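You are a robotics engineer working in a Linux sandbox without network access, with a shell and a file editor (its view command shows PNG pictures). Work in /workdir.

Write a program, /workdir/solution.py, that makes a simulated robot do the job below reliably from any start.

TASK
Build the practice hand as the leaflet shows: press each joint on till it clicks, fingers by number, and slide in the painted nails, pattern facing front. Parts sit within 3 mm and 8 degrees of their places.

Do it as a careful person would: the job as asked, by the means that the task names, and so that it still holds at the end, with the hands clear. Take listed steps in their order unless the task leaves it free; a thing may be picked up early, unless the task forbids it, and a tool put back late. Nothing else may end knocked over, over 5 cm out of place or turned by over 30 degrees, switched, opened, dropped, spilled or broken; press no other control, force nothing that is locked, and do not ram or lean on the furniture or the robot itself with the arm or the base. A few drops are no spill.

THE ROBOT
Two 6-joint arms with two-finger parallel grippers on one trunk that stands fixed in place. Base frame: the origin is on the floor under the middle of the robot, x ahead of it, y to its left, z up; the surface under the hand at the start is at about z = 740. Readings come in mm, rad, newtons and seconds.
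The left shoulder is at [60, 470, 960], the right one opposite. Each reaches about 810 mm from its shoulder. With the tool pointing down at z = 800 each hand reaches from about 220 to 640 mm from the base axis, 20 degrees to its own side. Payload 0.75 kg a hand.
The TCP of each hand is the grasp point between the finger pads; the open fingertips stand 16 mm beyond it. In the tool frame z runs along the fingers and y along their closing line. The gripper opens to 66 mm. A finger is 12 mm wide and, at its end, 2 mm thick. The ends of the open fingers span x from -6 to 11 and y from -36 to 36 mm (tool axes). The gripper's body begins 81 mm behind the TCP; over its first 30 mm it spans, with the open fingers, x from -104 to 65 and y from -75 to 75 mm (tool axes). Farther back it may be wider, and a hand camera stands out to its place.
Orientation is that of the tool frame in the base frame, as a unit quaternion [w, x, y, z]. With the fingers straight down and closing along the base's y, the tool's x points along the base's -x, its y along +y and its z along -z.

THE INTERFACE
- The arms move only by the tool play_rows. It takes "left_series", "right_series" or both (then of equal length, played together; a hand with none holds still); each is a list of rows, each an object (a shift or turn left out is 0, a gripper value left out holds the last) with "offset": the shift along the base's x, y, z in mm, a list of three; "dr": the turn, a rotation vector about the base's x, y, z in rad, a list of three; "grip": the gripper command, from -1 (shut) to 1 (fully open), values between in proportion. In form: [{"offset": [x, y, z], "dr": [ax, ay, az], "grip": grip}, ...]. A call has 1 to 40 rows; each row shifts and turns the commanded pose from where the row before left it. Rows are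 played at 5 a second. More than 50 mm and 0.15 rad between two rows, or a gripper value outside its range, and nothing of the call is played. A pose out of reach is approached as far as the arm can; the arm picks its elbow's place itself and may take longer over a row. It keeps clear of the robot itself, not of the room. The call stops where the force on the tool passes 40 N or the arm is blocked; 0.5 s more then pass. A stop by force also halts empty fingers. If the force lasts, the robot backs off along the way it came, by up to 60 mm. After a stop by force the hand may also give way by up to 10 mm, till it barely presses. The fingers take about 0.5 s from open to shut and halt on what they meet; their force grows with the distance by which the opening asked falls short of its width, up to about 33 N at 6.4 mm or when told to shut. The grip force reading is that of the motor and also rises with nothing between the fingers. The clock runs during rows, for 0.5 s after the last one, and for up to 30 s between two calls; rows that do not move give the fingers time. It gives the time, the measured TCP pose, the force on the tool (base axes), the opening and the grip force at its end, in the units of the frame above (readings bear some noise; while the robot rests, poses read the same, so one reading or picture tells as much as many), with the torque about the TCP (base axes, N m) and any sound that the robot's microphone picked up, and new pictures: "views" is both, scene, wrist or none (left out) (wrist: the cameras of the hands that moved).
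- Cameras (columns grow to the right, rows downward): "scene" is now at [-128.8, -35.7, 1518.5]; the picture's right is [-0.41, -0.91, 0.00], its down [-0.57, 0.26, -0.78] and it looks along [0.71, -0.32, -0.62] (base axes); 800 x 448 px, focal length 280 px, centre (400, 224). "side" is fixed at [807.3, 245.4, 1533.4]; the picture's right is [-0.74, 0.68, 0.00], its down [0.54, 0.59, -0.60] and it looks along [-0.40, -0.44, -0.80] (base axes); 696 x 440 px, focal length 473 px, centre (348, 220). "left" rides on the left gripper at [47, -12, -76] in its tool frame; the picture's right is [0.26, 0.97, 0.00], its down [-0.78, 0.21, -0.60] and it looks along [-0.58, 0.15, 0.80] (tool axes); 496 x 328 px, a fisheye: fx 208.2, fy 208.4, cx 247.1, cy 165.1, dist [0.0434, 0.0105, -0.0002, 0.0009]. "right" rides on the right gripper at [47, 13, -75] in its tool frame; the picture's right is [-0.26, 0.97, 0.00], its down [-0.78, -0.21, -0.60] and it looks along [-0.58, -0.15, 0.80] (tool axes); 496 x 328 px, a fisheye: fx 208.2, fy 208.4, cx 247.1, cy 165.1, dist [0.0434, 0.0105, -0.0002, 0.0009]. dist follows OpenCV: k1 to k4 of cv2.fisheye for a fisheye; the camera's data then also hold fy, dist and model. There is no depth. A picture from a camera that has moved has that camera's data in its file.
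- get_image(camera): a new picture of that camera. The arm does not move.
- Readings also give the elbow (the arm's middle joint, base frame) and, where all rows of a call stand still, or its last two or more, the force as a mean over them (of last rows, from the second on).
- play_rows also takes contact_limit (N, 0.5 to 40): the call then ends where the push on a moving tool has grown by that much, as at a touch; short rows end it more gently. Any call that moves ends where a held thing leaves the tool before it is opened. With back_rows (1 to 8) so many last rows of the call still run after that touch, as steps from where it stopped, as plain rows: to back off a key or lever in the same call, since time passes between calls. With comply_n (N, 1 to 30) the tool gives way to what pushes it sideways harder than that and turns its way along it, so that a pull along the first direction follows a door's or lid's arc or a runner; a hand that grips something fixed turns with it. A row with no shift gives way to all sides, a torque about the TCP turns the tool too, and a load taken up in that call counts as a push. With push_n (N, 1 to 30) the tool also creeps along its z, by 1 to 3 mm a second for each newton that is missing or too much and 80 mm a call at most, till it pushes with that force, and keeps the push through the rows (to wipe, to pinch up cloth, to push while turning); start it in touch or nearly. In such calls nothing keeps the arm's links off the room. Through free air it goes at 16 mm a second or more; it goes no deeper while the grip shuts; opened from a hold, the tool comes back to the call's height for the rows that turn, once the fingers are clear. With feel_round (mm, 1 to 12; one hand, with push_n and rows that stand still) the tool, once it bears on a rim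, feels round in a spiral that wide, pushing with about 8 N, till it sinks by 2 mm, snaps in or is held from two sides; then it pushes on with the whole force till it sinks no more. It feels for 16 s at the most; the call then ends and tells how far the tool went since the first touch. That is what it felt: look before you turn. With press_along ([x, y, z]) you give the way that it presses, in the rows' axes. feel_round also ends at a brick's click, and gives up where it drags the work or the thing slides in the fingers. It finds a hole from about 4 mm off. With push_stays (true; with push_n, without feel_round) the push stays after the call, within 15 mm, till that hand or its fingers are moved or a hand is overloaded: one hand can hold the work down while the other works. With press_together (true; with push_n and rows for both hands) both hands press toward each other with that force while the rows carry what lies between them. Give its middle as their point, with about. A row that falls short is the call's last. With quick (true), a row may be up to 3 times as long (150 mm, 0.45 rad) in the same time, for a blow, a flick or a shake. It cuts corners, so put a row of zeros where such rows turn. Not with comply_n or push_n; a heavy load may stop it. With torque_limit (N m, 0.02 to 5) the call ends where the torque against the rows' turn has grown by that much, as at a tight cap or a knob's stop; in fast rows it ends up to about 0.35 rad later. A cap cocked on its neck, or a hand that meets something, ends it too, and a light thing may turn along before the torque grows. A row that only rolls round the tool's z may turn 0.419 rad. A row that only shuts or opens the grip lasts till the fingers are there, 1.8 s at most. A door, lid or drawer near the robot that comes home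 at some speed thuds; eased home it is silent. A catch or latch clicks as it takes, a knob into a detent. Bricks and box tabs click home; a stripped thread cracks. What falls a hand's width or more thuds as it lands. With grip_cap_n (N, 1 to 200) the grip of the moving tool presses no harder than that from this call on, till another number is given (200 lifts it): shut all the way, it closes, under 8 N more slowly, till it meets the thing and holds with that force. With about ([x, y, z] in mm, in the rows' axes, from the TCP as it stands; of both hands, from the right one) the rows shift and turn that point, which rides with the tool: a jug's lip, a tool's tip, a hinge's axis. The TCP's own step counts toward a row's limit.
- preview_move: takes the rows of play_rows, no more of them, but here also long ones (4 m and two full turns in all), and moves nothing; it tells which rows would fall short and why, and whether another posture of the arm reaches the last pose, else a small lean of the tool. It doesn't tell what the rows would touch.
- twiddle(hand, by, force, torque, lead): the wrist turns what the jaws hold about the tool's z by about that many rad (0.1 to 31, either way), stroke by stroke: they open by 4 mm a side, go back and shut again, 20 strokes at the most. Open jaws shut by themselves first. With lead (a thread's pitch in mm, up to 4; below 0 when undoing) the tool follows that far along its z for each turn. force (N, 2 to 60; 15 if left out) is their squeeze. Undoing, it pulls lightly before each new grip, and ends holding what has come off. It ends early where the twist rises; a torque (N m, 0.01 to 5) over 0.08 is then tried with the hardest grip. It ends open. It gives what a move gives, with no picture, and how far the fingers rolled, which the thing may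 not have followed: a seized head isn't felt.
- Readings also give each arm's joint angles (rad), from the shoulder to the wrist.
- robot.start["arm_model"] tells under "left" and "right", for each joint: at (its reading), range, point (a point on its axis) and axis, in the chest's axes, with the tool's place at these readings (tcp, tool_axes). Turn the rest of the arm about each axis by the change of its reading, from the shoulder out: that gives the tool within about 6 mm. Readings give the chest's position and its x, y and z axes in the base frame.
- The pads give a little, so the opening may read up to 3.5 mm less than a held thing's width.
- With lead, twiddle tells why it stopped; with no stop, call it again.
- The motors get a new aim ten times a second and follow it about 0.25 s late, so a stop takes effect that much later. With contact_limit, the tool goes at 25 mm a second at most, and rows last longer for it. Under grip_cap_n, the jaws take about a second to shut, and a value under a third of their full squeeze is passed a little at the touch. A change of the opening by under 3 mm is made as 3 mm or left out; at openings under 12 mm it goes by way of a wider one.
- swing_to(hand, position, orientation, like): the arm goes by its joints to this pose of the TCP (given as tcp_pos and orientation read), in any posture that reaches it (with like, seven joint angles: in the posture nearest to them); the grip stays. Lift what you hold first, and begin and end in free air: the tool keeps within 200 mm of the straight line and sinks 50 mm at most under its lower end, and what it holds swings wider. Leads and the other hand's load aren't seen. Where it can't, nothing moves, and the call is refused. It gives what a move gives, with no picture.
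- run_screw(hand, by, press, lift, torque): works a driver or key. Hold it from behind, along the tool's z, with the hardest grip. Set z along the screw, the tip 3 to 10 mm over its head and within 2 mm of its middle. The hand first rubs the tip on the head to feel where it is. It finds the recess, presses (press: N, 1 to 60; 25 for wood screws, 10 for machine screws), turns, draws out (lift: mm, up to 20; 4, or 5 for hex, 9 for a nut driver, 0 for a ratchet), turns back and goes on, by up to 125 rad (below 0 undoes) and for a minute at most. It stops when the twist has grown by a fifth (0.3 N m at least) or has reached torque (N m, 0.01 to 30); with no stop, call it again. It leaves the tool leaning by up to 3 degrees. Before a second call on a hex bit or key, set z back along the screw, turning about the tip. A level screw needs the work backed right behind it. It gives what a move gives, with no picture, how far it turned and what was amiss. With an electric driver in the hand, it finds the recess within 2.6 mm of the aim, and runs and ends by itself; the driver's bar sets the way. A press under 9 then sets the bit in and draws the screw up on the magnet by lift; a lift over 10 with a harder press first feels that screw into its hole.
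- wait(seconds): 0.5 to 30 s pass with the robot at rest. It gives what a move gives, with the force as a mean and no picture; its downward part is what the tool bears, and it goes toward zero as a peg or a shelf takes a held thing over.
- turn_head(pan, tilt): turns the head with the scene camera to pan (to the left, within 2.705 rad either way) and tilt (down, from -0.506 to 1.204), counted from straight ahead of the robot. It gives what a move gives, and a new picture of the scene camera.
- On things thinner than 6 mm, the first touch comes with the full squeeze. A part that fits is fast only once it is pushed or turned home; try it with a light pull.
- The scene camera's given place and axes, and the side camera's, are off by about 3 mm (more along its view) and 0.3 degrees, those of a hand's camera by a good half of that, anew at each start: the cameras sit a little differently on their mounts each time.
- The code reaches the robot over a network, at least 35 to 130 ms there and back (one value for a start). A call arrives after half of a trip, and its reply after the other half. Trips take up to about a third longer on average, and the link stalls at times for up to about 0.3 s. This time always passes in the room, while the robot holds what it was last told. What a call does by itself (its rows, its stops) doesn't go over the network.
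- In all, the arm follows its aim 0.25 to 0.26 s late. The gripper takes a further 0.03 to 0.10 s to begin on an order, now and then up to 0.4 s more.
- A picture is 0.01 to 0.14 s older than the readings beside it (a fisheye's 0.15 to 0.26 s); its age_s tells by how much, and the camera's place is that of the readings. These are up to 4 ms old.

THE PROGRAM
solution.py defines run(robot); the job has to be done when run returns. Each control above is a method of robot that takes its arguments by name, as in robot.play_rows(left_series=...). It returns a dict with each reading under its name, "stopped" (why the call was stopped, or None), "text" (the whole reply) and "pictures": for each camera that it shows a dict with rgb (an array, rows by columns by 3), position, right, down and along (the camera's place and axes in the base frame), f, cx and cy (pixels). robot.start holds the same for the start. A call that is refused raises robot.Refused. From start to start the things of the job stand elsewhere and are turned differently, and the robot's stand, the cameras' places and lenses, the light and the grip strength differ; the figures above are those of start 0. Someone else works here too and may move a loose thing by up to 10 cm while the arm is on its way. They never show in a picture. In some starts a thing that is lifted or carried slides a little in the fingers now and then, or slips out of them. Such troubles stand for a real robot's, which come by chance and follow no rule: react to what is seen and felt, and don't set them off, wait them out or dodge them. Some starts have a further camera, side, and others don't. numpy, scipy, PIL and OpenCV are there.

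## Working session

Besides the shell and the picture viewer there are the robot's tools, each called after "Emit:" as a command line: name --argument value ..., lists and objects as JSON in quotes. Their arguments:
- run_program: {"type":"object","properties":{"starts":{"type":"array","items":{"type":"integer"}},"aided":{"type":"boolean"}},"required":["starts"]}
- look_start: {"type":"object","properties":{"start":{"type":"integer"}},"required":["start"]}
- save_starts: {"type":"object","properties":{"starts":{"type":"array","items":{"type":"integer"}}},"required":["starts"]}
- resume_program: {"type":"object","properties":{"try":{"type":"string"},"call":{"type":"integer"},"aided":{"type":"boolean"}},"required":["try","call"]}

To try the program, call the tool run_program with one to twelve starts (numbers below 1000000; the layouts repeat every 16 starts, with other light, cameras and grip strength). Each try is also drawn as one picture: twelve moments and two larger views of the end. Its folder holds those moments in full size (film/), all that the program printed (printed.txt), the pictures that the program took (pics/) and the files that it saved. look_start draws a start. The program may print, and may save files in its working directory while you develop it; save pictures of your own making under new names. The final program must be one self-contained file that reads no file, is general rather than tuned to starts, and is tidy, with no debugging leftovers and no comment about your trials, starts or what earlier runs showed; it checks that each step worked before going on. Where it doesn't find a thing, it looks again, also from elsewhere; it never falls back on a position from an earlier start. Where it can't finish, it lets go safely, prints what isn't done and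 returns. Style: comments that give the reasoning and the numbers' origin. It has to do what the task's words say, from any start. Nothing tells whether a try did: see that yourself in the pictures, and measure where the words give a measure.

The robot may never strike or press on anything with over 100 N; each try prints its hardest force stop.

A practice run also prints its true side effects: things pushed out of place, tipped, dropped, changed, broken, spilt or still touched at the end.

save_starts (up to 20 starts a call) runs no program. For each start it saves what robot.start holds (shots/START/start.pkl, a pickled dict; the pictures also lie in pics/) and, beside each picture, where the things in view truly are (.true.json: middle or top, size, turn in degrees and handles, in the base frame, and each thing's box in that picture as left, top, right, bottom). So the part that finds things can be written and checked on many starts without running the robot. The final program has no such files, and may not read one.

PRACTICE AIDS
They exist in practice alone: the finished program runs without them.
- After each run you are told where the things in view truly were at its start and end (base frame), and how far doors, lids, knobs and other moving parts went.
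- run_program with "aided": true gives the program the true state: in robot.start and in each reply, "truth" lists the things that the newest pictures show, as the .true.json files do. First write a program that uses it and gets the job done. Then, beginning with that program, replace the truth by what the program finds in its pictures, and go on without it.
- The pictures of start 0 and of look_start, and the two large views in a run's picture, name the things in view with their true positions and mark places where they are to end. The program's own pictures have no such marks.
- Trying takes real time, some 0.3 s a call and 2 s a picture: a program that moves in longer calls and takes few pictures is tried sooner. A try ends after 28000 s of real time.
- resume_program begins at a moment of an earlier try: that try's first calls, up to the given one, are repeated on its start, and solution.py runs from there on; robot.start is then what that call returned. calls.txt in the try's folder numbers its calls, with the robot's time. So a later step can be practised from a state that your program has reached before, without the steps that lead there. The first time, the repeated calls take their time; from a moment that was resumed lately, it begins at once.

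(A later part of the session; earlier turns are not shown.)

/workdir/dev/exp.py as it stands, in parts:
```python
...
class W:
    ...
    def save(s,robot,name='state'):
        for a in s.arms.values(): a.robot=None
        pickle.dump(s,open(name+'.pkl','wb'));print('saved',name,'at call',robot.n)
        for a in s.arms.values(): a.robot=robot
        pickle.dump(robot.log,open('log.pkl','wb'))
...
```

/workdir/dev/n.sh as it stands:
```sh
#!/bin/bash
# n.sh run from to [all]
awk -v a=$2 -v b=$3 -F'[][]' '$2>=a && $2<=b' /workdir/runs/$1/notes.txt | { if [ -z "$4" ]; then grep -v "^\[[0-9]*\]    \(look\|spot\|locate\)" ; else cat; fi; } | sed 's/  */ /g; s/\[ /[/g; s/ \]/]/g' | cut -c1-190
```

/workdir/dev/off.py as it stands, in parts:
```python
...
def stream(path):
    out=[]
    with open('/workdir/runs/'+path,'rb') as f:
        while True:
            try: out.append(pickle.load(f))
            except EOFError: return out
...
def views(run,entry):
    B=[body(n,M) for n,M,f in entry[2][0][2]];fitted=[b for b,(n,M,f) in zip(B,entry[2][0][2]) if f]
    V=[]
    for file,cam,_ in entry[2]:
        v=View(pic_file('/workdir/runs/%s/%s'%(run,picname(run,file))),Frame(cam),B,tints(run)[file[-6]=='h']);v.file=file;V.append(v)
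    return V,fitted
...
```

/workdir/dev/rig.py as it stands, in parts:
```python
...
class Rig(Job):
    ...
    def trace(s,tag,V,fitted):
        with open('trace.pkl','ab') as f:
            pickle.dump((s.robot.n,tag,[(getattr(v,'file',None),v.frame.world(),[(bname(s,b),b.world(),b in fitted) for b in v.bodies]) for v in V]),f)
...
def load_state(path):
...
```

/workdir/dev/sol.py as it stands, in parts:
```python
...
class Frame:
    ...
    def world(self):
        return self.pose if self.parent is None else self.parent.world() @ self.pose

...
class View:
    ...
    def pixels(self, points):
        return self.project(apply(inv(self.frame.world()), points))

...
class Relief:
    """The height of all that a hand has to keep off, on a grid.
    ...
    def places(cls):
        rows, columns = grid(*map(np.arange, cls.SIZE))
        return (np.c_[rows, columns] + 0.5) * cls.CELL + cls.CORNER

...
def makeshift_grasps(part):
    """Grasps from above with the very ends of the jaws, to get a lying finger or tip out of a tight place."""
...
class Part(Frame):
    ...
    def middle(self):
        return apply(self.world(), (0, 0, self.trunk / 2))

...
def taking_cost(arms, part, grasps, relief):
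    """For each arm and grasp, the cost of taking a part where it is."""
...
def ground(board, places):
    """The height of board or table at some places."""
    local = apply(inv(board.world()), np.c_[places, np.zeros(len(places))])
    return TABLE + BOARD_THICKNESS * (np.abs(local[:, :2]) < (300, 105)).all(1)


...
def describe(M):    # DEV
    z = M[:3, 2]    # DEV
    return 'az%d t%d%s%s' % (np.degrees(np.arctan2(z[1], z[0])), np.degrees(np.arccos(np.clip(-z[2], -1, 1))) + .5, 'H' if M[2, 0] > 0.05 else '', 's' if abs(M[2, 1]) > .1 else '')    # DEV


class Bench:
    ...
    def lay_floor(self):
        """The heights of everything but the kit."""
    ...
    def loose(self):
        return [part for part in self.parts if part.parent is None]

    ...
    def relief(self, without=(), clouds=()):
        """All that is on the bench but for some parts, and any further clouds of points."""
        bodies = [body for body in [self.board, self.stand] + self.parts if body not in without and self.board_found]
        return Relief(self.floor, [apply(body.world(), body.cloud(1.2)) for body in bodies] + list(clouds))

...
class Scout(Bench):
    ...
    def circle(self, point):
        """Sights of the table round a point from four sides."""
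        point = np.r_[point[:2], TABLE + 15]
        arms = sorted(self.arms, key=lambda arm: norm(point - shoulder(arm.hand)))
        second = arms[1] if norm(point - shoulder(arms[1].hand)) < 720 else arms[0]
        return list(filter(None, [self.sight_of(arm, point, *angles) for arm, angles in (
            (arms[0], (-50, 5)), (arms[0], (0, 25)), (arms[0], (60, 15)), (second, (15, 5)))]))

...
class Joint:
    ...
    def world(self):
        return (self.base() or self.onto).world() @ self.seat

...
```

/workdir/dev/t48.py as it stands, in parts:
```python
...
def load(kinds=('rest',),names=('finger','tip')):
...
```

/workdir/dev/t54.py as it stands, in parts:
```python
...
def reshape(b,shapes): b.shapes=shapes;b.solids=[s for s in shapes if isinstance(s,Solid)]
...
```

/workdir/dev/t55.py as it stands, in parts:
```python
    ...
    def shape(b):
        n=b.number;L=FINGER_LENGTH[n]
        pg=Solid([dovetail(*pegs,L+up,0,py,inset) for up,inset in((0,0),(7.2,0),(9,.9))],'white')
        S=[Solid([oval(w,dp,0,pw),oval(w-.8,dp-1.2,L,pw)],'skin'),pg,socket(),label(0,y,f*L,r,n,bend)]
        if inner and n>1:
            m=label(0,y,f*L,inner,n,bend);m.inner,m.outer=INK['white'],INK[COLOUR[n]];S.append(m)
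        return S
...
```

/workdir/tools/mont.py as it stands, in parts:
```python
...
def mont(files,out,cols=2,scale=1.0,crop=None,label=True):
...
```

```bash
cd /workdir; dev/n.sh 058_start58 0 1200 | grep -v '^\[[0-9]*\] \(to\|bear\|seat\|miss\|watch\|in hand\|check\|confirm\|reached\|TEXT ..heard\) ' | cut -c1-150 | sed -n '14,400p'
```

```text
[42] cuff [485.9 155. 758.6] left 3.8 az-56 t0 [-3.5 -0. 21.]
[49] gripped 40.3 [-0.7 0.3 2.4]
[56] put [0.4 -0.9 0.1 0.5 0.2 -0.2] [2.1 -3.2 6.3] at [390. 25. 750.8] az-78 t1
[58] cuff [390. 25. 750.8] right 1.3 az89 t45 [3.2 -0. 21.1]
[67] gripped 40.3 [-3.3 -4.1 0.6]
[98] on cuff [0.4 0.2 0.5 0.9 0.5 -0.4]
[101] ===== palm t=245
[101] palm [592.2 124.1 790.2] left 3.4 az-89 t45 [-0.4 0. 73.3]
[110] gripped 27.7 [-5.8 1.4 1.6]
[117] put [1.2 -0.2 1.3 -0. -0.3 0.9] [-4.7 5.2 0.6] at [390. -60. 782.6] az-105 t45
[119] palm [390. -60. 782.6] right 0.8 az75 t52 [1. -0. 73.2]
[127] gripped 27.7 [-4.6 -3.1 1.6]
[162] TEXT ['heard: snap'] None
[164] on palm [0.2 -0.5 0.2 0.5 -0.1 -1.9] click
[167] ===== finger 1 t=368
[167] finger 1 [557. -379.7 751.] right 4.6 az-62 t23Hs [7.5 -2. 28.5]
[172] replan 1.7 inf [-3.5 -6.3 -0.5 34.6 -12. 0.]
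[172] finger 1 [555.8 -379.5 750.8] right 6.9 az-58 t20H [9. 6.4 23.9] makeshift
[175] replan 0.0 inf [0. 2.7 -3. -23.8 5.3 7.9]
[175] finger 1 [556.1 -380.1 751.] right 7.0 az-56 t10H [11.7 0.1 27.4] makeshift
[177] TROUBLE the finger 1 is not where it was
[179] ===== finger 1 t=401
[248] TROUBLE the finger 1 was not found
[250] ===== finger 1 t=583
[312] found finger 1 [556.7 -379.6 751.4] lying
[312] finger 1 [556.7 -379.6 751.4] right 6.4 az-47 t28Hs [6.3 -1.7 29.5]
[317] replan 3.5 inf [-3.8 -5.1 -0.5 34.6 -11.7 -0.6]
[317] finger 1 [554.9 -378.8 751.3] right 6.8 az-43 t20H [8.6 5.1 29.8] makeshift
[320] TROUBLE the finger 1 is not where it was
[322] ===== finger 1 t=770
[380] found finger 2 [494.9 -138.9 756.] lying
[380] found tip [707.2 -341.5 748.7] lying
[380] found tip [578.3 -211.3 756.8] lying
[380] found tip [528.1 88. 757.5] lying
[380] found tip [524.7 -238.7 756.8] lying
[380] found finger 1 [455.2 -272.1 756.4] lying
[380] found tip [553.2 -379.3 749.3] lying
[380] finger 1 [455.2 -272.1 756.4] right 4.0 az10 t39H [0. 6.5 23.5]
[389] gripped 17.4 [-0.1 0.6 3.2]
[396] put [-0.9 1.7 0.4 -0.5 0.4 0.4] [-4.3 -3.9 3.4] at [335. 25. 753.9] az117 t51
[398] finger 1 [335. 25. 753.9] left 0.3 az-135 t45 [-1. -0.3 20.]
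[406] gripped 16.5 [0.9 -0.7 2.7]
[435] TEXT ['heard: snap'] None
[436] on finger 1 [1. 0.9 -0.4 -0.4 0.3 2.] click
[439] ===== finger 2 t=1033
[439] finger 2 [494.9 -138.9 756.] right 6.1 az84 t37H [0. 6.5 23.5]
[450] gripped 17.4 [-0.1 -0.5 3.1]
[457] put [-0.9 0.5 0.3 -0.3 0.5 0.2] [-4. -3.4 4.3] at [390. -60. 761.8] az119 t53
[459] finger 2 [390. -60. 761.8] right 0.5 az-14 t37 [0.2 -0.2 20.1]
[466] gripped 17.9 [-1.3 -3.4 2.2]
[492] TEXT ['heard: snap'] None
[494] on finger 2 [-0.3 0.3 0.7 0.1 0.3 0.1] click
[497] ===== finger 3 t=1155
[497] finger 3 [478.4 -317.3 774.4] right 1.0 az59 t37 [3.3 -1.9 24.9]
[505] gripped 17.1 [-3. 0.8 1.6]
[538] TEXT ['heard: snap'] None
[540] on finger 3 [-0. 0.4 1.1 -0.2 0. -0.3] click
[543] ===== finger 4 t=1238
[543] finger 4 [478.7 -197.1 771.8] right 0.6 az89 t45 [1.1 -0. 20.]
[551] gripped 16.5 [-0.7 -0.7 4.4]
[575] TEXT ['heard: snap'] None
[577] on finger 4 [-0.3 -0.3 0.9 -1. -0.7 -2.9] click
[580] ===== finger 5 t=1306
[580] finger 5 [478.5 -237.2 765.4] right 0.1 az74 t37 [0.2 -0.1 20.1]
[588] gripped 16.8 [-1.7 -1.6 1.3]
[612] TEXT ['heard: snap'] None
[613] on finger 5 [-0.6 0.5 0.3 -0.3 0.1 0.5] click
[616] ===== tip 1 t=1372
[616] tip [578.3 -211.3 756.8] right 7.0 az9 t12s [2.8 12.5 24.2] makeshift
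[621] replan 0.3 3.5 [-1.2 -0.2 -0.1 0.8 -3. 0.1]
[621] tip [577.7 -211.3 756.7] right 6.7 az-33 t4 [0. 11. 16.5]
[624] replan 0.8 inf [-2.4 -0.4 -0.7 2.2 -15.2 1.2]
[624] tip [578.2 -211.3 756.6] right 7.1 az-10 t10H [1.3 13.3 19.] makeshift
[631] gripped 37.0 [-1.8 -1.7 5.4]
[638] put [0.7 0.2 0.2 -0.5 0.3 0.] [-5.1 -7.3 4.] at [390. -60. 748.8] az40 t4 lying
[640] tip [390. -60. 748.8] right 3.4 az90 t53 [0. 9.4 20.7]
[647] gripped 17.9 [-1.9 -2. 3.]
[654] put [1. -0.1 1.7 1.1 -0.9 -0.9] [3.3 0.6 8.6] at [335. -60. 757.6] az149 t38H
[656] tip [335. -60. 757.6] left 1.0 az-120 t52 [-1.8 0. 19.8]
[664] gripped 16.8 [-1.7 3.1 2.9]
[689] held up [-0.1 0.1 23.1] [-0.1 -0.1 -0. 2. 1.7 -0.8]
[691] REFUSED 2.0
[697] put [-1.6 0.1 0.1 0.2 0.2 -0.1] [-2.6 2.3 3.9] at [335. -60. 757.6] az-105 t51
[699] ===== tip 1 t=1548
[699] tip [524.7 -238.7 756.8] right 6.5 az90 t30 [-0.1 12.8 2.8] makeshift
[707] gripped 17.6 [-1. -0.2 3.3]
[714] put [0.1 2.2 1.1 -0.5 0.5 -0.1] [-4.1 -4.1 4.2] at [390. 25. 748.8] az89 t35 lying
[716] tip [390. 25. 748.8] left 3.2 az-90 t53 [0. 9.4 26.7]
[727] gripped 17.6 [-3.2 2.3 3.4]
[734] put [1.3 -0.8 1.6 0.3 0.7 0.6] [6.5 -4.1 5.6] at [390. 195. 757.6] az164 t37H
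[736] tip [390. 195. 757.6] left 0.7 az-105 t52 [-1.8 0. 19.8]
[743] gripped 16.8 [-2.6 0.9 3.2]
[766] held up [-0.1 -0.1 32.1] [0.1 -0.1 -0. -1.5 0.7 -0.6]
[768] REFUSED 3.0
[774] put [0.2 -1.2 0.3 -0. 0.4 -0.2] [-3.7 5.2 2.1] at [390. -60. 757.6] az-91 t55
[776] ===== tip 1 t=1710
[776] tip [553.2 -379.3 749.3] right 6.7 az-27 t30H [9.4 -2.2 37.7] makeshift
[787] gripped 9.2 [2.5 0.7 2.]
[788] TROUBLE the jaws missed the tip
[790] ===== tip 1 t=1756
[816] found tip [528.3 88. 757.1] lying
[816] found tip [556.4 -374.4 749.2] lying
[816] found tip [706.9 -341.3 749.3] lying
[816] tip [556.4 -374.4 749.2] right 3.6 az-22 t43 [-0. -10.3 25.3]
[821] replan 0.3 inf [-2. -1.8 -0.3 15.2 -5.2 -0.2]
[821] tip [555.4 -373.5 749.1] right 4.7 az-20 t43 [2.7 -9.9 25.3]
[826] replan 1.2 6.4 [0.3 1.6 -0. -7.6 3.3 0.3]
[826] tip [555. -373.2 749.1] right 4.5 az-13 t43H [-0. -5.3 30.3]
[833] replan 1.2 inf [1.6 -0.1 -1.1 -12. 3. 0.]
[833] tip [556.3 -374.5 748.3] right 6.7 az-28 t37Hs [-0. -6.5 29.5]
[838] replan 3.1 6.2 [0.1 0.1 0. -1.6 0.9 0.2]
[838] TROUBLE the tip looks different from every side
[840] ===== tip 1 t=1876
[840] tip [556.3 -374.6 748.3] right 6.7 az-49 t20H [2.1 -11.3 28.2] makeshift
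[850] gripped 18.2 [0.9 1.6 4.1]
[857] put [0.4 0.5 3. 1. -0.8 -0.5] [0.7 -0.1 7.1] at [390. 25. 748.8] az16 t13H lying
[859] tip [390. 25. 748.8] left 2.5 az14 t30H [-0. -7.8 22.5]
[867] gripped 18.2 [-0.5 2.3 3.3]
[901] held up [0.2 -0.4 14.1] [0.4 0.2 -0. 1. 2. 0.4]
[903] REFUSED 5.0
[909] put [0.4 -0.5 -0.6 -0.1 0.5 -0.1] [-3. 2.2 3.8] at [390. 25. 757.6] az-90 t59
[911] ===== tip 1 t=2010
[911] tip [528.3 88. 757.1] left 5.9 az-48 t26 [0. 11.3 17.5]
[918] gripped 17.9 [-0.1 -0.1 3.3]
[925] put [1.1 -0.3 1.5 -1.4 -0.8 0.3] [-1.3 -1.5 7.9] at [335. 110. 748.8] az62 t28 lying
[927] tip [335. 110. 748.8] left 3.3 az-119 t53 [0. 9.4 20.7]
[934] gripped 18.2 [2.1 0.1 2.4]
[941] put [1.4 -1.5 0.7 0. -0.1 0.4] [5.3 -6. 9.] at [335. 195. 757.6] az119 t38H
[943] tip [335. 195. 757.6] left 0.8 az-149 t52 [-1.8 0. 19.8]
[950] gripped 16.8 [-1.6 0.7 3.]
[982] TEXT ['heard: snap'] None
[983] on tip 1 [-0.8 -1.4 1. 1. -1.8 0.5] click
[986] ===== tip 5 t=2177
[986] tip [390. 25. 757.6] right 0.5 az0 t45 [1.1 -0. 20.]
[994] gripped 16.8 [-1.6 -3. 1.9]
[1027] TEXT ['heard: snap'] None
[1028] on tip 5 [0.1 -0.6 0.3 0.8 0.6 0.] click
[1031] ===== tip 2 t=2257
[1031] tip [335. -60. 757.6] left 2.8 az-105 t60 [-2.6 0. 25.5]
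[1039] gripped 16.5 [-3.5 3.8 3.4]
[1070] TEXT ['heard: snap'] None
[1071] on tip 2 [-0.2 -0. 0. 1.3 -0.3 -0.1] click
[1074] ===== tip 4 t=2337
[1074] tip [706.9 -341.3 749.3] right 15.5 az-33 t41Hs [15. 7.8 18.7] makeshift
[1081] replan 7.5 inf [-1.6 -1. -0.8 -1.1 -2. 1.3]
[1081] tip [705.7 -342.1 749.1] right 16.0 az-32 t41Hs [10.7 8.2 18.6] makeshift
[1086] replan 7.4 inf [1.2 -0.7 2.4 4.6 12.9 -0.3]
[1086] tip [704.9 -342.1 749.1] right 15.9 az-32 t41Hs [12.3 5.4 18.6] makeshift
[1091] replan 7.3 inf [-0.2 0.2 0.1 0.6 0.7 -0.4]
[1091] tip [704.5 -341.9 749.] right 15.9 az-32 t41Hs [12.4 5.2 18.7] makeshift
[1096] replan 7.3 inf [-0.6 -0.1 -1.1 -1.5 -5. 0.6]
[1096] TROUBLE the tip looks different from every side
[1098] ===== tip 4 t=2390
[1098] tip [704.6 -342.1 749.] right 15.9 az-32 t41Hs [11.8 6.3 18.7] makeshift
[1103] replan 7.3 inf [-0.8 0.2 -1. -1.7 -3.6 -0.2]
[1103] tip [704.2 -342.2 748.8] right 15.9 az-32 t41Hs [11.4 7.1 18.6] makeshift
[1108] replan 7.3 inf [-0.3 0.4 -1.3 -2.3 -3.5 0.3]
[1108] TROUBLE no grasp reaches the tip
[1110] ===== tip 4 t=2413
[1110] TROUBLE no grasp reaches the tip
[1112] ===== tip 4 t=2418
[1112] TROUBLE no grasp reaches the tip
[1114] ===== tip 4 t=2423
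[1114] TROUBLE no grasp reaches the tip
[1116] ===== tip 4 t=2427
[1116] TROUBLE no grasp reaches the tip
[1118] ===== tip 4 t=2432
[1118] TROUBLE no grasp reaches the tip
[1120] ===== tip 4 t=2437
[1120] TROUBLE no grasp reaches the tip
[1122] ===== tip 4 t=2442
[1122] TROUBLE no grasp reaches the tip
[1124] ===== tip 4 t=2447
[1124] TROUBLE no grasp reaches the tip
[1126] ===== tip 4 t=2452
```

```bash
cd /workdir/dev; cat t70.py; ls ../runs/058_start58/*.pkl | tail -30 | tr '\n' ' '; python - <<'E'
from PIL import Image
import glob
fs=[f'../runs/058_start58/pics/{n}_right.png' for n in (1078,1079,1080,1081,1083,1084,1085,1086)]
import os
fs=[f for f in fs if os.path.exists(f)][:4];print(fs)
W=Image.new('RGB',(992*2//2*1,656))
for k,f in enumerate(fs): W.paste(Image.open(f),(k%2*496,k//2*328))
W.resize((1488,984),Image.LANCZOS).save('../v/a.png')
E
```

```text
from off import *
I=[]
for run in sys.argv[1:]:
    f=sorted(x for x in os.listdir('/workdir/runs/'+run) if x.startswith('s0') and x.endswith('pkl'))[0]
    s=load_state(run+'/'+f)
    r=s.relief().tops[0]
    im=cv2.applyColorMap(np.uint8(np.clip((r-740)*2,0,255)),cv2.COLORMAP_JET)[::-1,::-1,::-1].copy()
    im=cv2.resize(im,None,fx=.7,fy=.7)
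    cv2.putText(im,run,(2,12),0,.45,(255,255,255),1);I.append(im)
mont(I,'/workdir/v/a.png',2)
../runs/058_start58/s0042.pkl ../runs/058_start58/s0101.pkl ../runs/058_start58/s0167.pkl ../runs/058_start58/s0179.pkl ../runs/058_start58/s0250.pkl ../runs/058_start58/s0322.pkl ../runs/058_start58/s0439.pkl ../runs/058_start58/s0497.pkl ../runs/058_start58/s0543.pkl ../runs/058_start58/s0580.pkl ../runs/058_start58/s0616.pkl ../runs/058_start58/s0699.pkl ../runs/058_start58/s0776.pkl ../runs/058_start58/s0790.pkl ../runs/058_start58/s0840.pkl ../runs/058_start58/s0911.pkl ../runs/058_start58/s0986.pkl ../runs/058_start58/s1031.pkl ../runs/058_start58/s1074.pkl ../runs/058_start58/s1098.pkl ../runs/058_start58/s1110.pkl ../runs/058_start58/s1112.pkl ../runs/058_start58/s1114.pkl ../runs/058_start58/s1116.pkl ../runs/058_start58/s1118.pkl ../runs/058_start58/s1120.pkl ../runs/058_start58/s1122.pkl ../runs/058_start58/s1124.pkl ../runs/058_start58/s1126.pkl ../runs/058_start58/trace.pkl ['../runs/058_start58/pics/1078_right.png']
```

View /workdir/v/a.png

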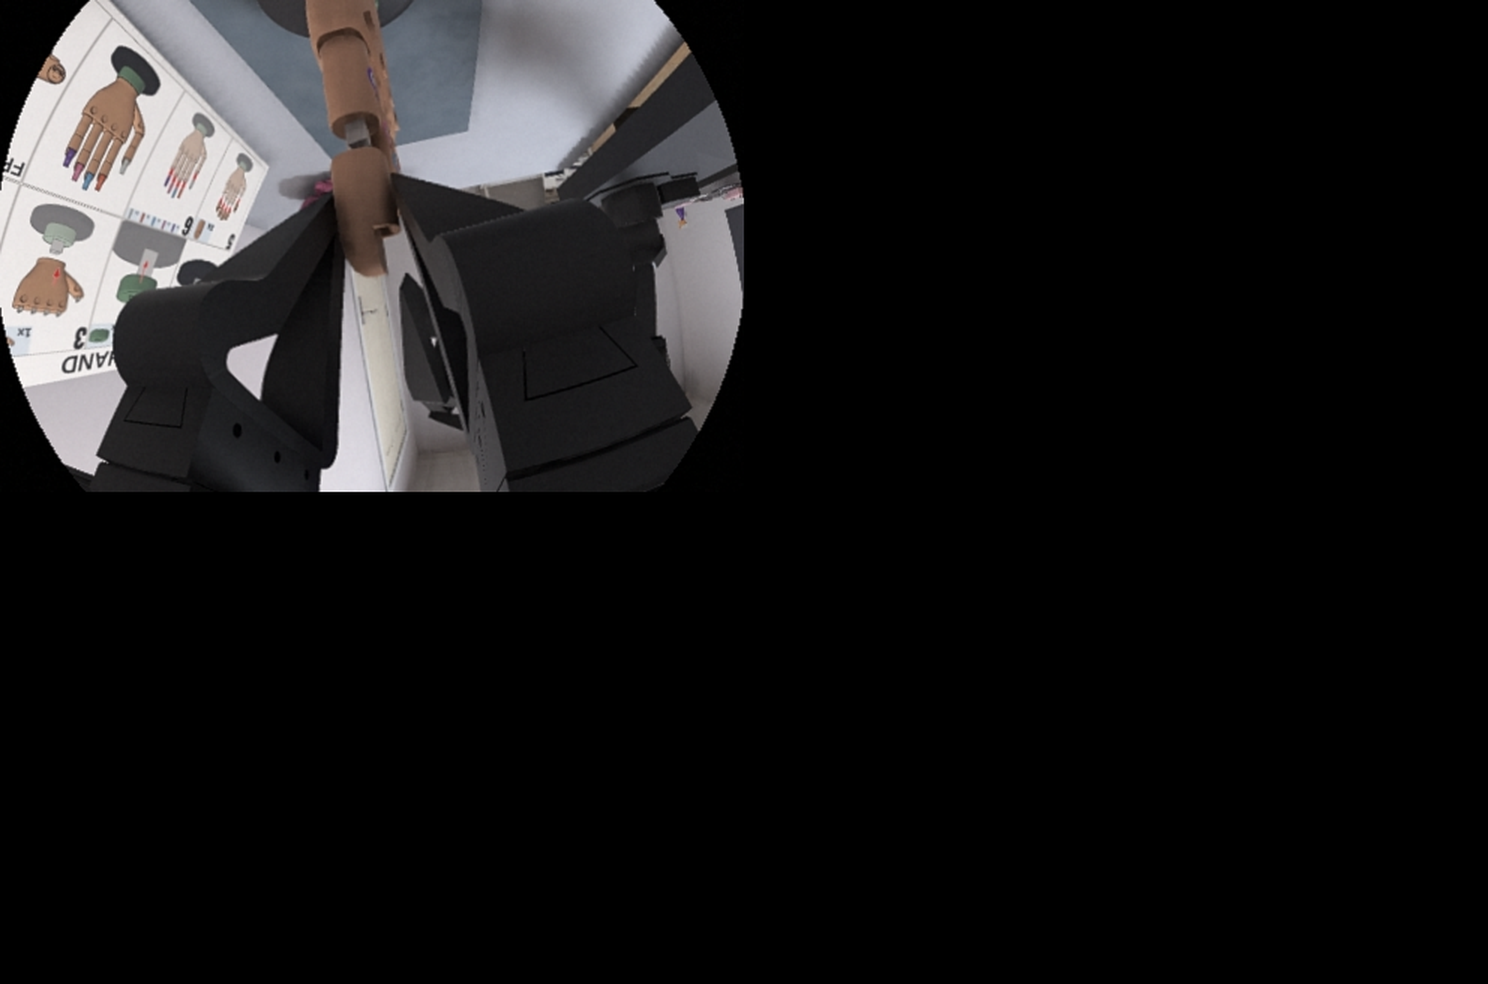

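```bash
cd /workdir/dev; cat off.py | head -60; python off.py ../runs/058_start58 1079 1081 1086 -t look -s 2 2>&1 | tail -3; cp ../v/a.png ../v/b.png; cat > t110.py <<'E'
from off import *
s=load_state(sys.argv[1]);r=s.relief().tops[0]
c=Relief.CORNER;k=Relief.CELL
x0,x1,y0,y1=480,850,-560,-150
sub=r[int((x0-c[0])/k):int((x1-c[0])/k),int((y0-c[1])/k):int((y1-c[1])/k)]
im=cv2.applyColorMap(np.uint8(np.clip((sub-740)*2,0,255)),cv2.COLORMAP_JET)[::-1,::-1,::-1].copy()
im=cv2.resize(im,None,fx=3,fy=3,interpolation=0)
for x in range(500,850,50): cv2.putText(im,str(x),(2,int((x1-x)*2)),0,.45,(255,255,255),1)
for y in range(-550,-150,50): cv2.putText(im,str(y),(int((y1-y)*2)-15,im.shape[0]-4),0,.45,(255,255,255),1)
mont([im],'/workdir/v/a.png',1)
E
python t110.py 058_start58/s1074.pkl
```

```text
"""offline access to a run's traces"""
from rig import *
class N: n=0
import collections;CASTS=collections.defaultdict(list)
R[0]=N;sol.note=lambda *a:print(*[fmt(t) for t in a]);Search.told=lambda s,spot,J:print('   spot',spot,spotline(J))
def stream(path):
    out=[]
    with open('/workdir/runs/'+path,'rb') as f:
        while True:
            try: out.append(pickle.load(f))
            except EOFError: return out
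def body(name,M):
    if name[:3]=='jaw': b=Frame(M,None,jaw_shapes(int(name[3:])))
    elif name in('board','stand'): b=Frame(M,None,{'board':board_shapes,'stand':stand_shapes}[name]())
    else:
        k=name.split();b=Part(k[0],int(k[1]) if k[1:] else 0);b.pose=M
    b.name=name;return b
def views(run,entry):
    B=[body(n,M) for n,M,f in entry[2][0][2]];fitted=[b for b,(n,M,f) in zip(B,entry[2][0][2]) if f]
    V=[]
    for file,cam,_ in entry[2]:
        v=View(pic_file('/workdir/runs/%s/%s'%(run,picname(run,file))),Frame(cam),B,tints(run)[file[-6]=='h']);v.file=file;V.append(v)
    return V,fitted
@functools.lru_cache(None)
def tints(run):
    s=load_state(run+'/'+sorted(x for x in os.listdir('/workdir/runs/'+run) if x[0]=='s' and x.endswith('pkl'))[0]);return s.arms[1].tints,s.arms[0].tints
@functools.lru_cache(None)
def picmap(run):
    C=[n for n,k,kw,r in stream(run+'/calls.pkl') if kw.get('views') or k in('turn_head','get_image')]
    F=sorted((f for f in os.listdir('/workdir/runs/%s/pics'%run) if f.endswith('.png') and f[:4]!='000_'),key=lambda f:int(f.split('_')[0]))
    return dict(zip(C[::-1],F[::-1])) if len(C)<=len(F) else dict(zip(C,F))
def picname(run,file): return 'pics/'+picmap(run)[int(file.split('/')[1].split('_')[0])]
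def sights(run,a,b):
    S=[]
    for e in stream(run+'/trace.pkl'):
        if a<=e[0]<=b and e[1]=='look' and len(e[2])==1:
            (v,),_=views(run,e);S.append(Sight(v,v.bodies[:2],v.bodies[-4:],CASTS[v.file[-6:]]));S[-1].file=v.file
    return S
def show(run,calls,out='/workdir/v/a.png',tag=None,scale=2,cols=2,zoom=None,name=None):
    I=[]
    for e in stream(run+'/trace.pkl'):
        if e[0] in calls and tag in(None,e[1]):
            V,F=views(run,e)
            for v in V:
                if zoom:
                    near=lambda b:norm(b.pose[:3,3]-v.bodies[-4+2*('left' in V[-1].file)*0].pose[:3,3]);C=[b for b in v.bodies if b.name==name] or F[-1:];b=max(C,key=lambda b:b.pose[2,3]);u=v.pixels(apply(b.pose,[(0,0,8)]))[0];im=draw(v,F,scale,(u[0]-zoom,u[1]-zoom,u[0]+zoom,u[1]+zoom),2.)
                else: im=draw(v,F,scale)
                cv2.putText(im,'%d %s'%(e[0],e[1]),(2,12),0,.45,(0,255,255),1);I.append(im)
    mont(I,out,cols)
if __name__=='__main__':
    import argparse
    p=argparse.ArgumentParser();p.add_argument('run');p.add_argument('calls',type=int,nargs='+');p.add_argument('-t');p.add_argument('-n');p.add_argument('-s',type=float,default=1.5);p.add_argument('-c',type=int,default=2);p.add_argument('-z',type=int)
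    a=p.parse_args();show(a.run,a.calls,tag=a.t,scale=a.s,cols=a.c,zoom=a.z,name=a.n)
```

View /workdir/v/a.png

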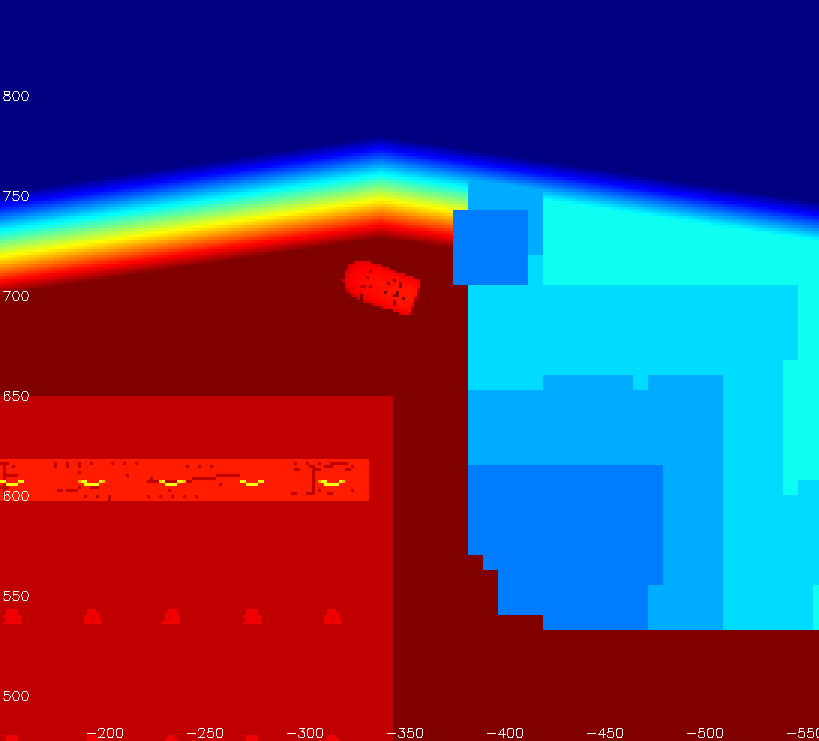

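View /workdir/v/b.png

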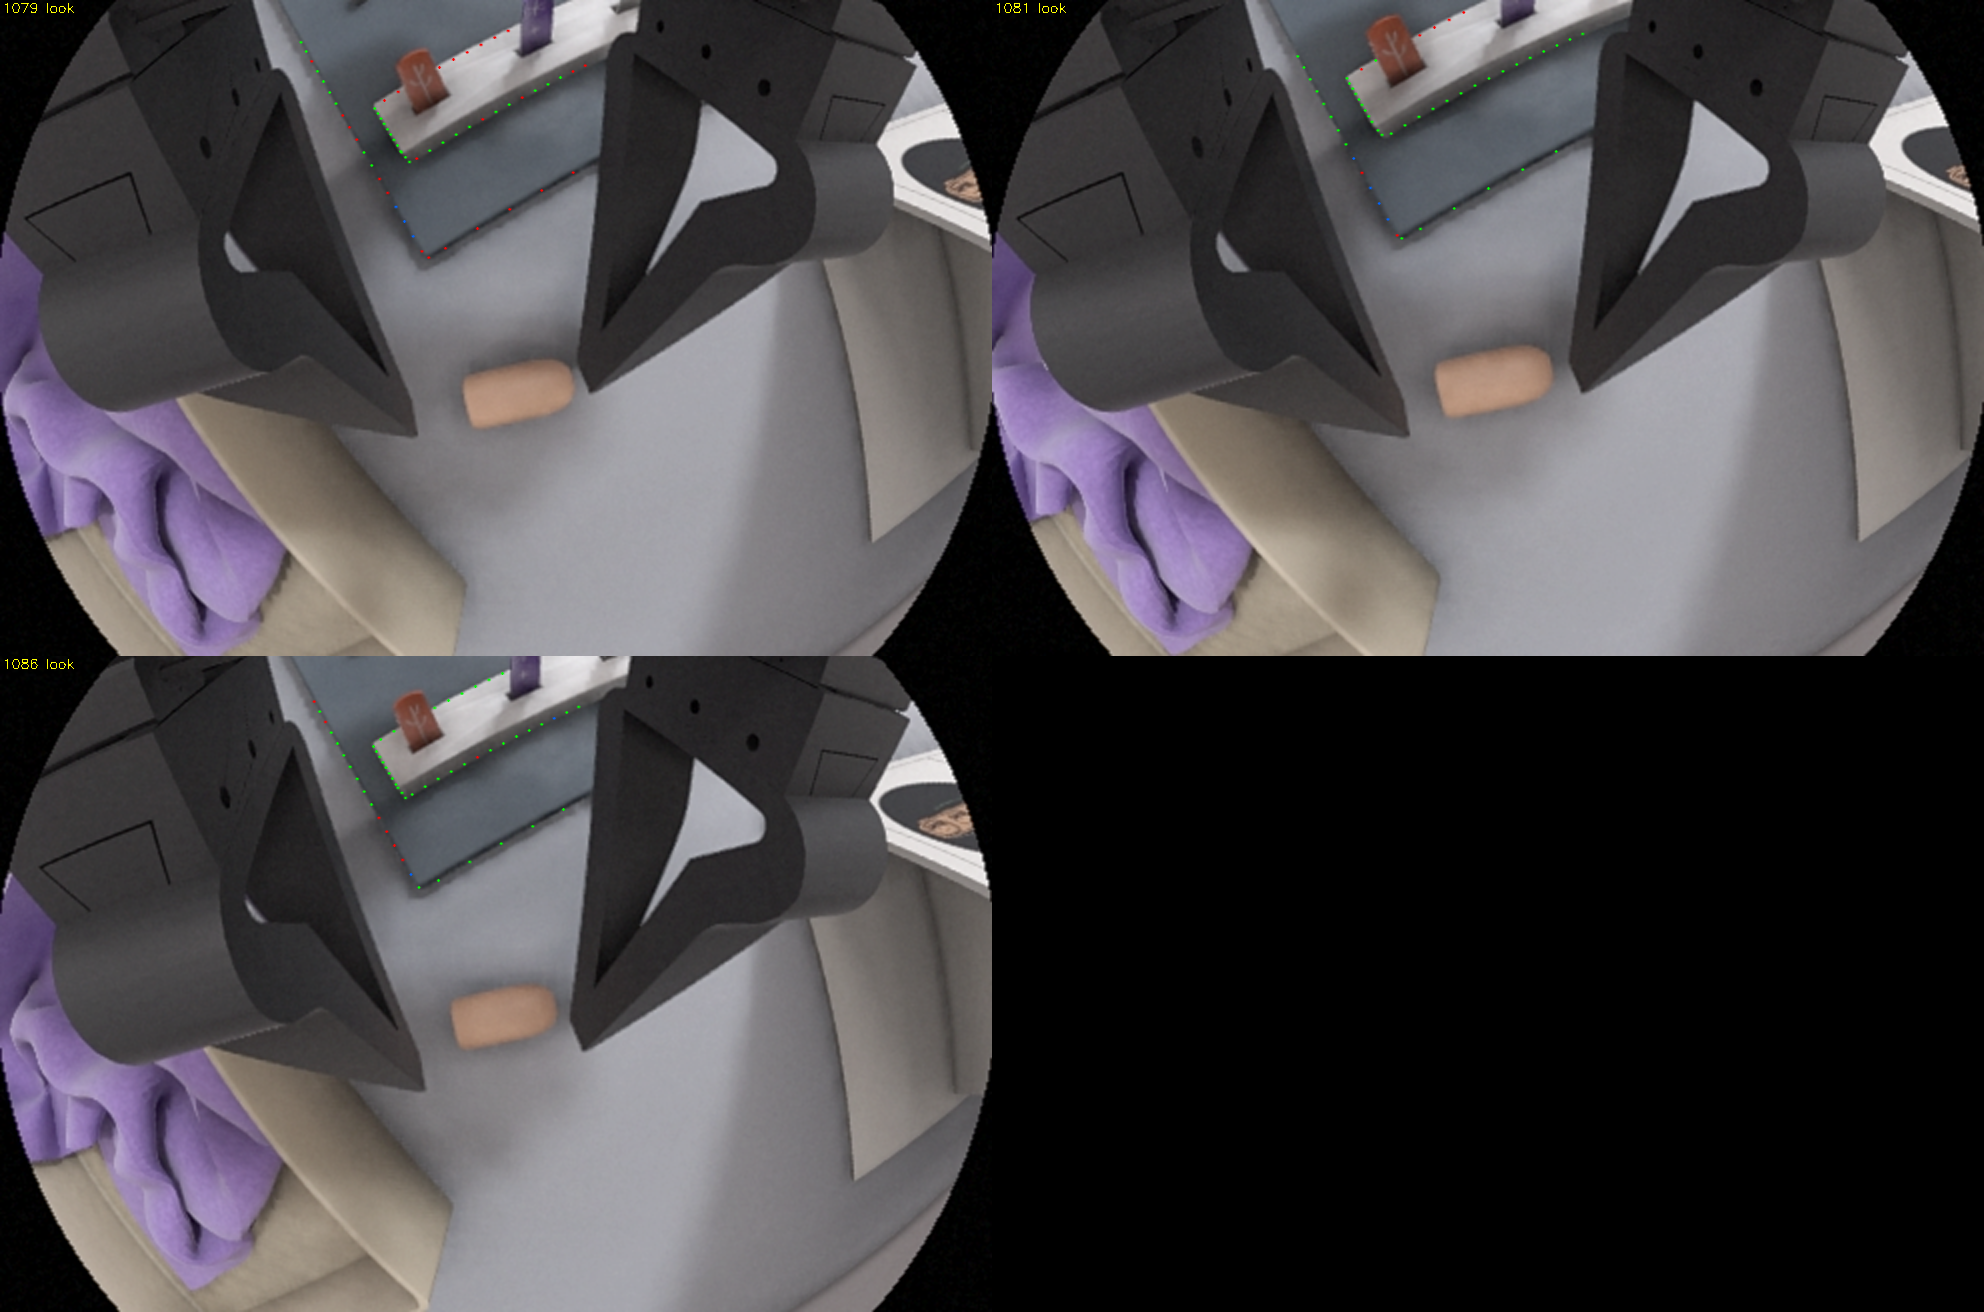

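```bash
cd /workdir; python - <<'E'
import json,glob
for st in range(16):
    T={}
    for f in glob.glob(f'shots/{st}/pics/*.true.json'):
        d=json.load(open(f))
        d=d if isinstance(d,list) else d.get('things',d)
        for t in d:
            if not any(k in t['name'] for k in('finger','thumb','nail','palm','cuff','stand')): T[t['name']]=t
    print(st,' | '.join('%s %s %s y%s t%s'%(t['name'],t.get('centre',t.get('top')),t.get('size'),t.get('yaw'),t.get('tilt')) for t in T.values()))
E
grep -n 'leaflet' -i src/*.py | cut -c1-170
```

```text
0 
1 
2 practice work board [543.0, -48.0, 753.0] [600.0, 210.0, 26.0] y-90.0 t0
3 
4 
5 
6 
7 
8 
9 
10 
11 
12 
13 
14 
15 
src/b_shapes.py:138:COLOUR = {1: 'grey', 2: 'orange', 3: 'blue', 4: 'pink', 5: 'purple'}    # of label and nail, from the leaflet
src/g_finding.py:272:        # The thumb's nail has no colour, but it is lighter than all round it but the rack, the stand's lettering and the leaflet.
src/h_bench.py:36:            # The leaflet leans back somewhere behind the board; there is room there only about the parts that were found.
src/k_job.py:8:        # The leaflet's steps in their order. Seats and entries are measured on the parts.
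```

```bash
cd /workdir; ls shots/*/pics/*side.png | tr '\n' ' '; python - <<'E'
from PIL import Image
import json,numpy as np
W=Image.new('RGB',(4*480,4*300))
for st in range(16):
    im=Image.open(f'shots/{st}/pics/000_scene.png');c=json.load(open(f'shots/{st}/pics/000_scene.json'))
    c=c.get('camera',c)
    p=np.array([650,-100,800])-c['position'];u=c['cx']+c['f']*p@c['right']/(p@c['along']);v=c['cy']+c['f']*p@c['down']/(p@c['along'])
    W.paste(im.crop((int(u-120),int(v-85),int(u+120),int(v+65))).resize((480,300),Image.LANCZOS),(st%4*480,st//4*300))
W.save('v/a.png')
E
```

```text
shots/0/pics/000_side.png shots/1/pics/000_side.png shots/10/pics/000_side.png shots/11/pics/000_side.png shots/12/pics/000_side.png shots/13/pics/000_side.png shots/14/pics/000_side.png shots/15/pics/000_side.png shots/2/pics/000_side.png shots/3/pics/000_side.png shots/4/pics/000_side.png shots/5/pics/000_side.png shots/6/pics/000_side.png shots/7/pics/000_side.png shots/8/pics/000_side.png shots/9/pics/000_side.png 
```

View /workdir/v/a.png

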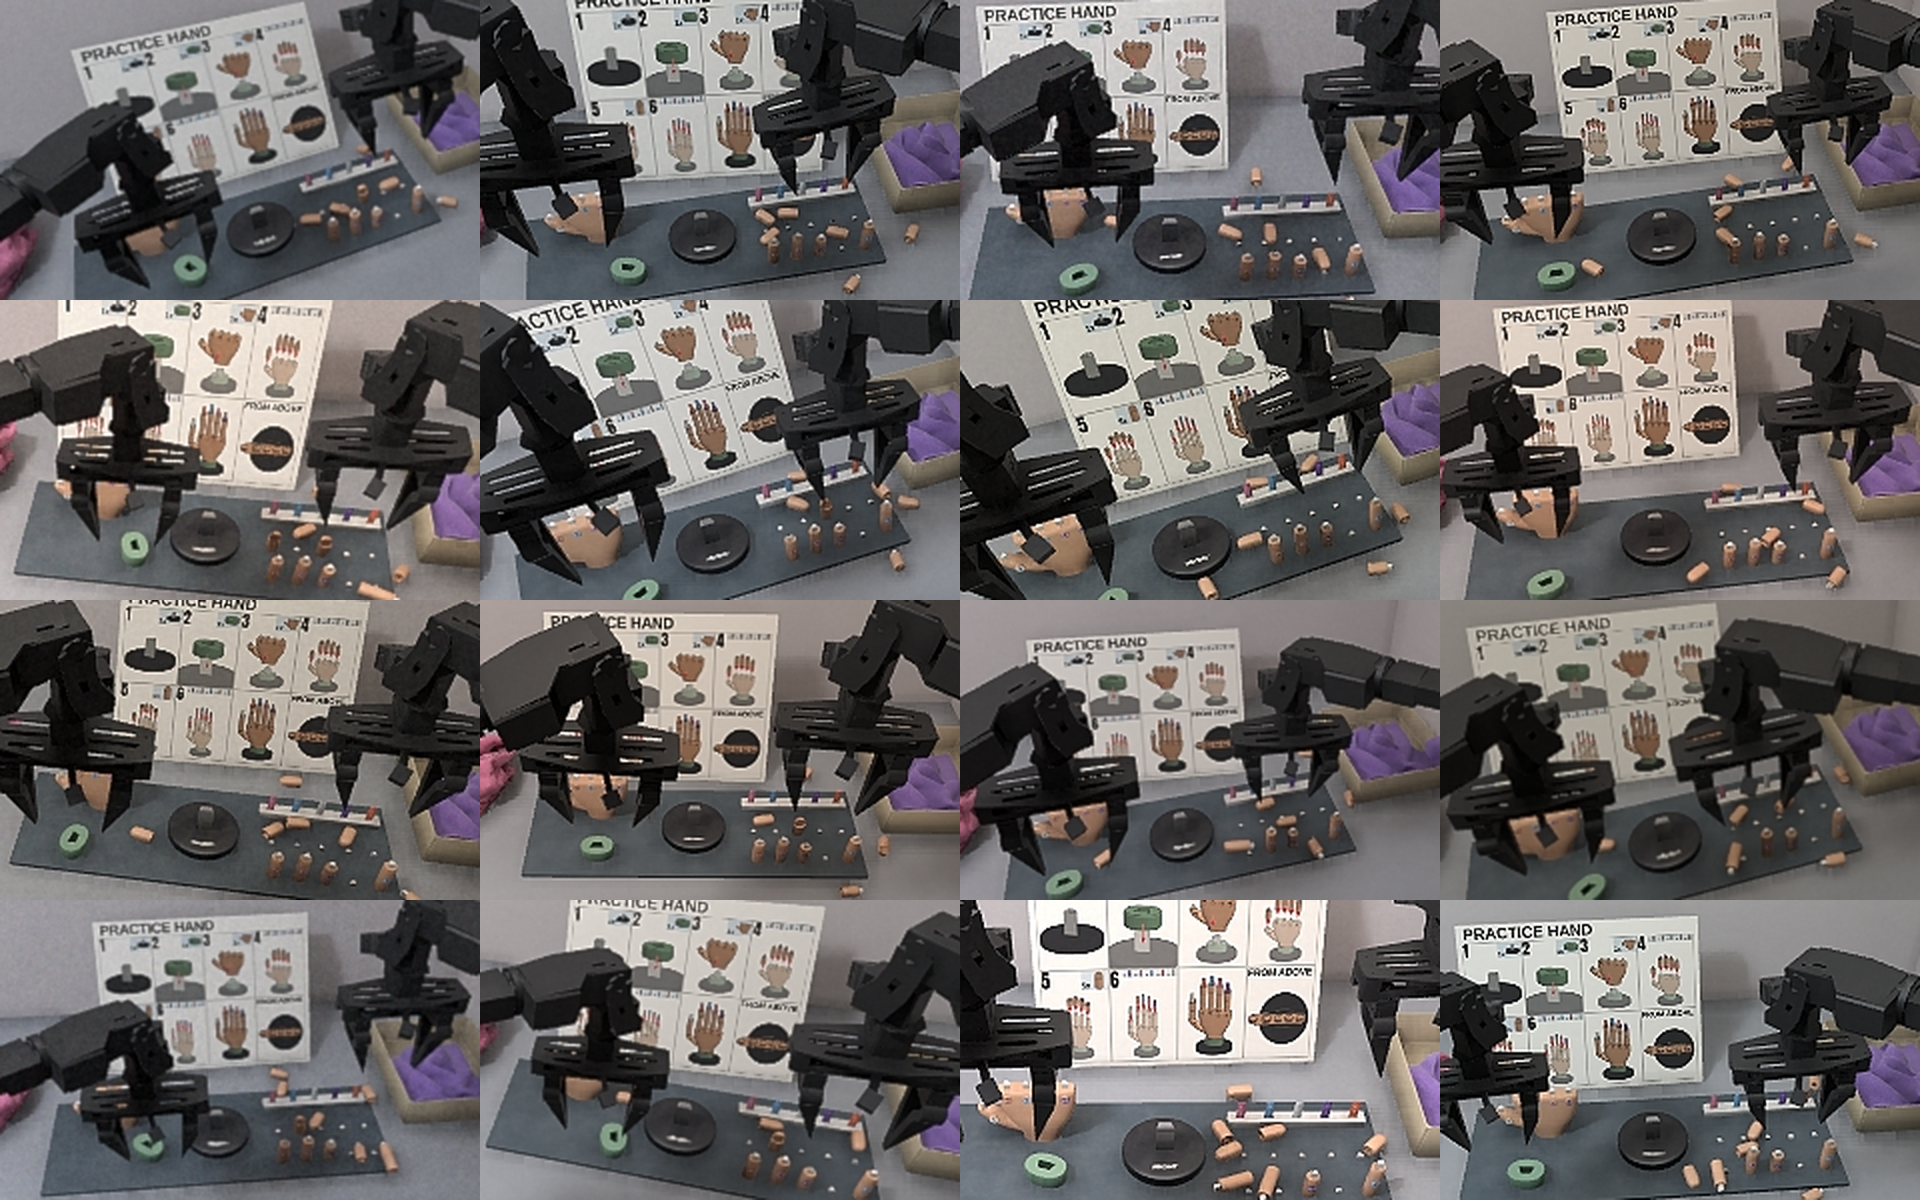

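```bash
cd /workdir/dev; cat > t111.py <<'E'
from off import *
s=load_state(sys.argv[1]);p=max(s.loose(),key=lambda p:p.middle()[0]*(p.kind=='tip'));print(p.middle(),p.world()[:3,2])
def best(tag,rel):
    G=makeshift_grasps(p);c=taking_cost(s.arms,p,G,rel)[1];k=np.argsort(c)[:3]
    print(tag,np.isfinite(c).sum(),[('%.1f'%c[i],describe(p.world()@G['pose'][i]),int(G['width'][i])) for i in k])
best('as is',s.relief([p]))
P=Relief.places();cl=np.ravel(s.clutter).copy();keep=s.floor.copy()
s.floor=np.maximum(ground(s.board,P),cl).reshape(Relief.SIZE);best('no wall',s.relief([p]))
for h in (80,70,60,50,0):
    s.floor=np.maximum(ground(s.board,P),np.minimum(cl,740+h)).reshape(Relief.SIZE);best('no wall, bin %d'%h,s.relief([p]))
    s.clutter=np.minimum(cl,740+h);s.lay_floor();best('   wall, bin %d'%h,s.relief([p]))
E
python t111.py 058_start58/s1074.pkl
cat > t112.py <<'E'
from off import *
# draw the clutter's outline at several heights into survey pictures
run=sys.argv[1];I=[]
x0,x1,y0,y1,h=map(float,sys.argv[2].split(','))
for e in stream(run+'/trace.pkl'):
    if e[0] in map(int,sys.argv[3:]) and e[1]=='look':
        (v,),_=views(run,e);im=cv2.resize(np.uint8(v.image),None,fx=2,fy=2,interpolation=cv2.INTER_CUBIC)
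        for z,c in((740,(255,0,0)),(740+h,(0,255,0))):
            C=[(x0,y0),(x1,y0),(x1,y1),(x0,y1),(x0,y0)];Q=np.vstack([np.linspace((*a,z),(*b,z),40) for a,b in zip(C,C[1:])])
            for u in v.pixels(Q): cv2.circle(im,(int(2*u[0]+.5),int(2*u[1]+.5)),1,c,-1)
        cv2.putText(im,str(e[0]),(2,12),0,.45,(0,255,255),1);I.append(im)
mont(I,'/workdir/v/a.png',2)
E
grep 'look r' ../runs/058_start58/notes.txt | head -14 | cut -c1-60; python t112.py 058_start58 560,760,-560,-395,70 9 11 17 40
```

```text
[ 706.9  -341.3   749.29] [ 0.34  0.94 -0.08]
as is 0 [('inf', 'az-110 t60H', 18), ('inf', 'az-110 t60H', 18), ('inf', 'az-103 t61Hs', 18)]
no wall 0 [('inf', 'az-110 t60H', 18), ('inf', 'az-110 t60H', 18), ('inf', 'az-103 t61Hs', 18)]
no wall, bin 80 0 [('inf', 'az-110 t60H', 18), ('inf', 'az-110 t60H', 18), ('inf', 'az-103 t61Hs', 18)]
   wall, bin 80 0 [('inf', 'az-110 t60H', 18), ('inf', 'az-110 t60H', 18), ('inf', 'az-103 t61Hs', 18)]
no wall, bin 70 0 [('inf', 'az-110 t60H', 18), ('inf', 'az-110 t60H', 18), ('inf', 'az-103 t61Hs', 18)]
   wall, bin 70 0 [('inf', 'az-110 t60H', 18), ('inf', 'az-110 t60H', 18), ('inf', 'az-103 t61Hs', 18)]
no wall, bin 60 0 [('inf', 'az-110 t60H', 18), ('inf', 'az-110 t60H', 18), ('inf', 'az-103 t61Hs', 18)]
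   wall, bin 60 0 [('inf', 'az-110 t60H', 18), ('inf', 'az-110 t60H', 18), ('inf', 'az-103 t61Hs', 18)]
no wall, bin 50 0 [('inf', 'az-110 t60H', 18), ('inf', 'az-110 t60H', 18), ('inf', 'az-103 t61Hs', 18)]
   wall, bin 50 0 [('inf', 'az-110 t60H', 18), ('inf', 'az-110 t60H', 18), ('inf', 'az-103 t61Hs', 18)]
no wall, bin 0 0 [('inf', 'az-110 t60H', 18), ('inf', 'az-110 t60H', 18), ('inf', 'az-103 t61Hs', 18)]
   wall, bin 0 0 [('inf', 'az-110 t60H', 18), ('inf', 'az-110 t60H', 18), ('inf', 'az-103 t61Hs', 18)]
[5]    look r board 219/279 stand 62/71 [ 0.4  5.9  2.6  4.4
[7]    look r board 175/223 stand 62/82 [ 1.  -1.4  1.   0.2
[9]    look r board 137/174 stand 32/41 [-1.  -1.6 -1.   0.6
[11]    look r board 217/305 stand 58/70 [-0.9  0.8 -0.5  0.
[13]    look r board 134/146 stand 29/30 [-2.6 -1.5 -0.5  0.
[15]    look r board 222/292 stand 44/44 [-0.4 -0.4 -0.3  0.
[17]    look r board 129/165 [ 0.1 -0.   1.4  0.1 -0.1  0. ]
[19]    look r board 169/217 stand 28/40 [ 0.8 -0.8  2.2 -0.
[21]    look r board 185/252 stand 69/88 [-0.2  0.  -0.  -0.
[39]    look r board 68/83 [-0.7  0.4 -1.6 -0.1  0.3  0.1] s
[62]    look r board 48/48 stand 18/24 [-0.  -1.2 -0.3 -0.6 
[69]    look r board 27/28 stand 18/25 [-0.1  0.1 -0.3 -0.1 
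[71]    look r board 41/41 stand 85/117 [ 0.3 -0.3 -0.4 -0.1
[75]    look r board 147/177 stand 167/237 cuff 118/139 [ 0.
```

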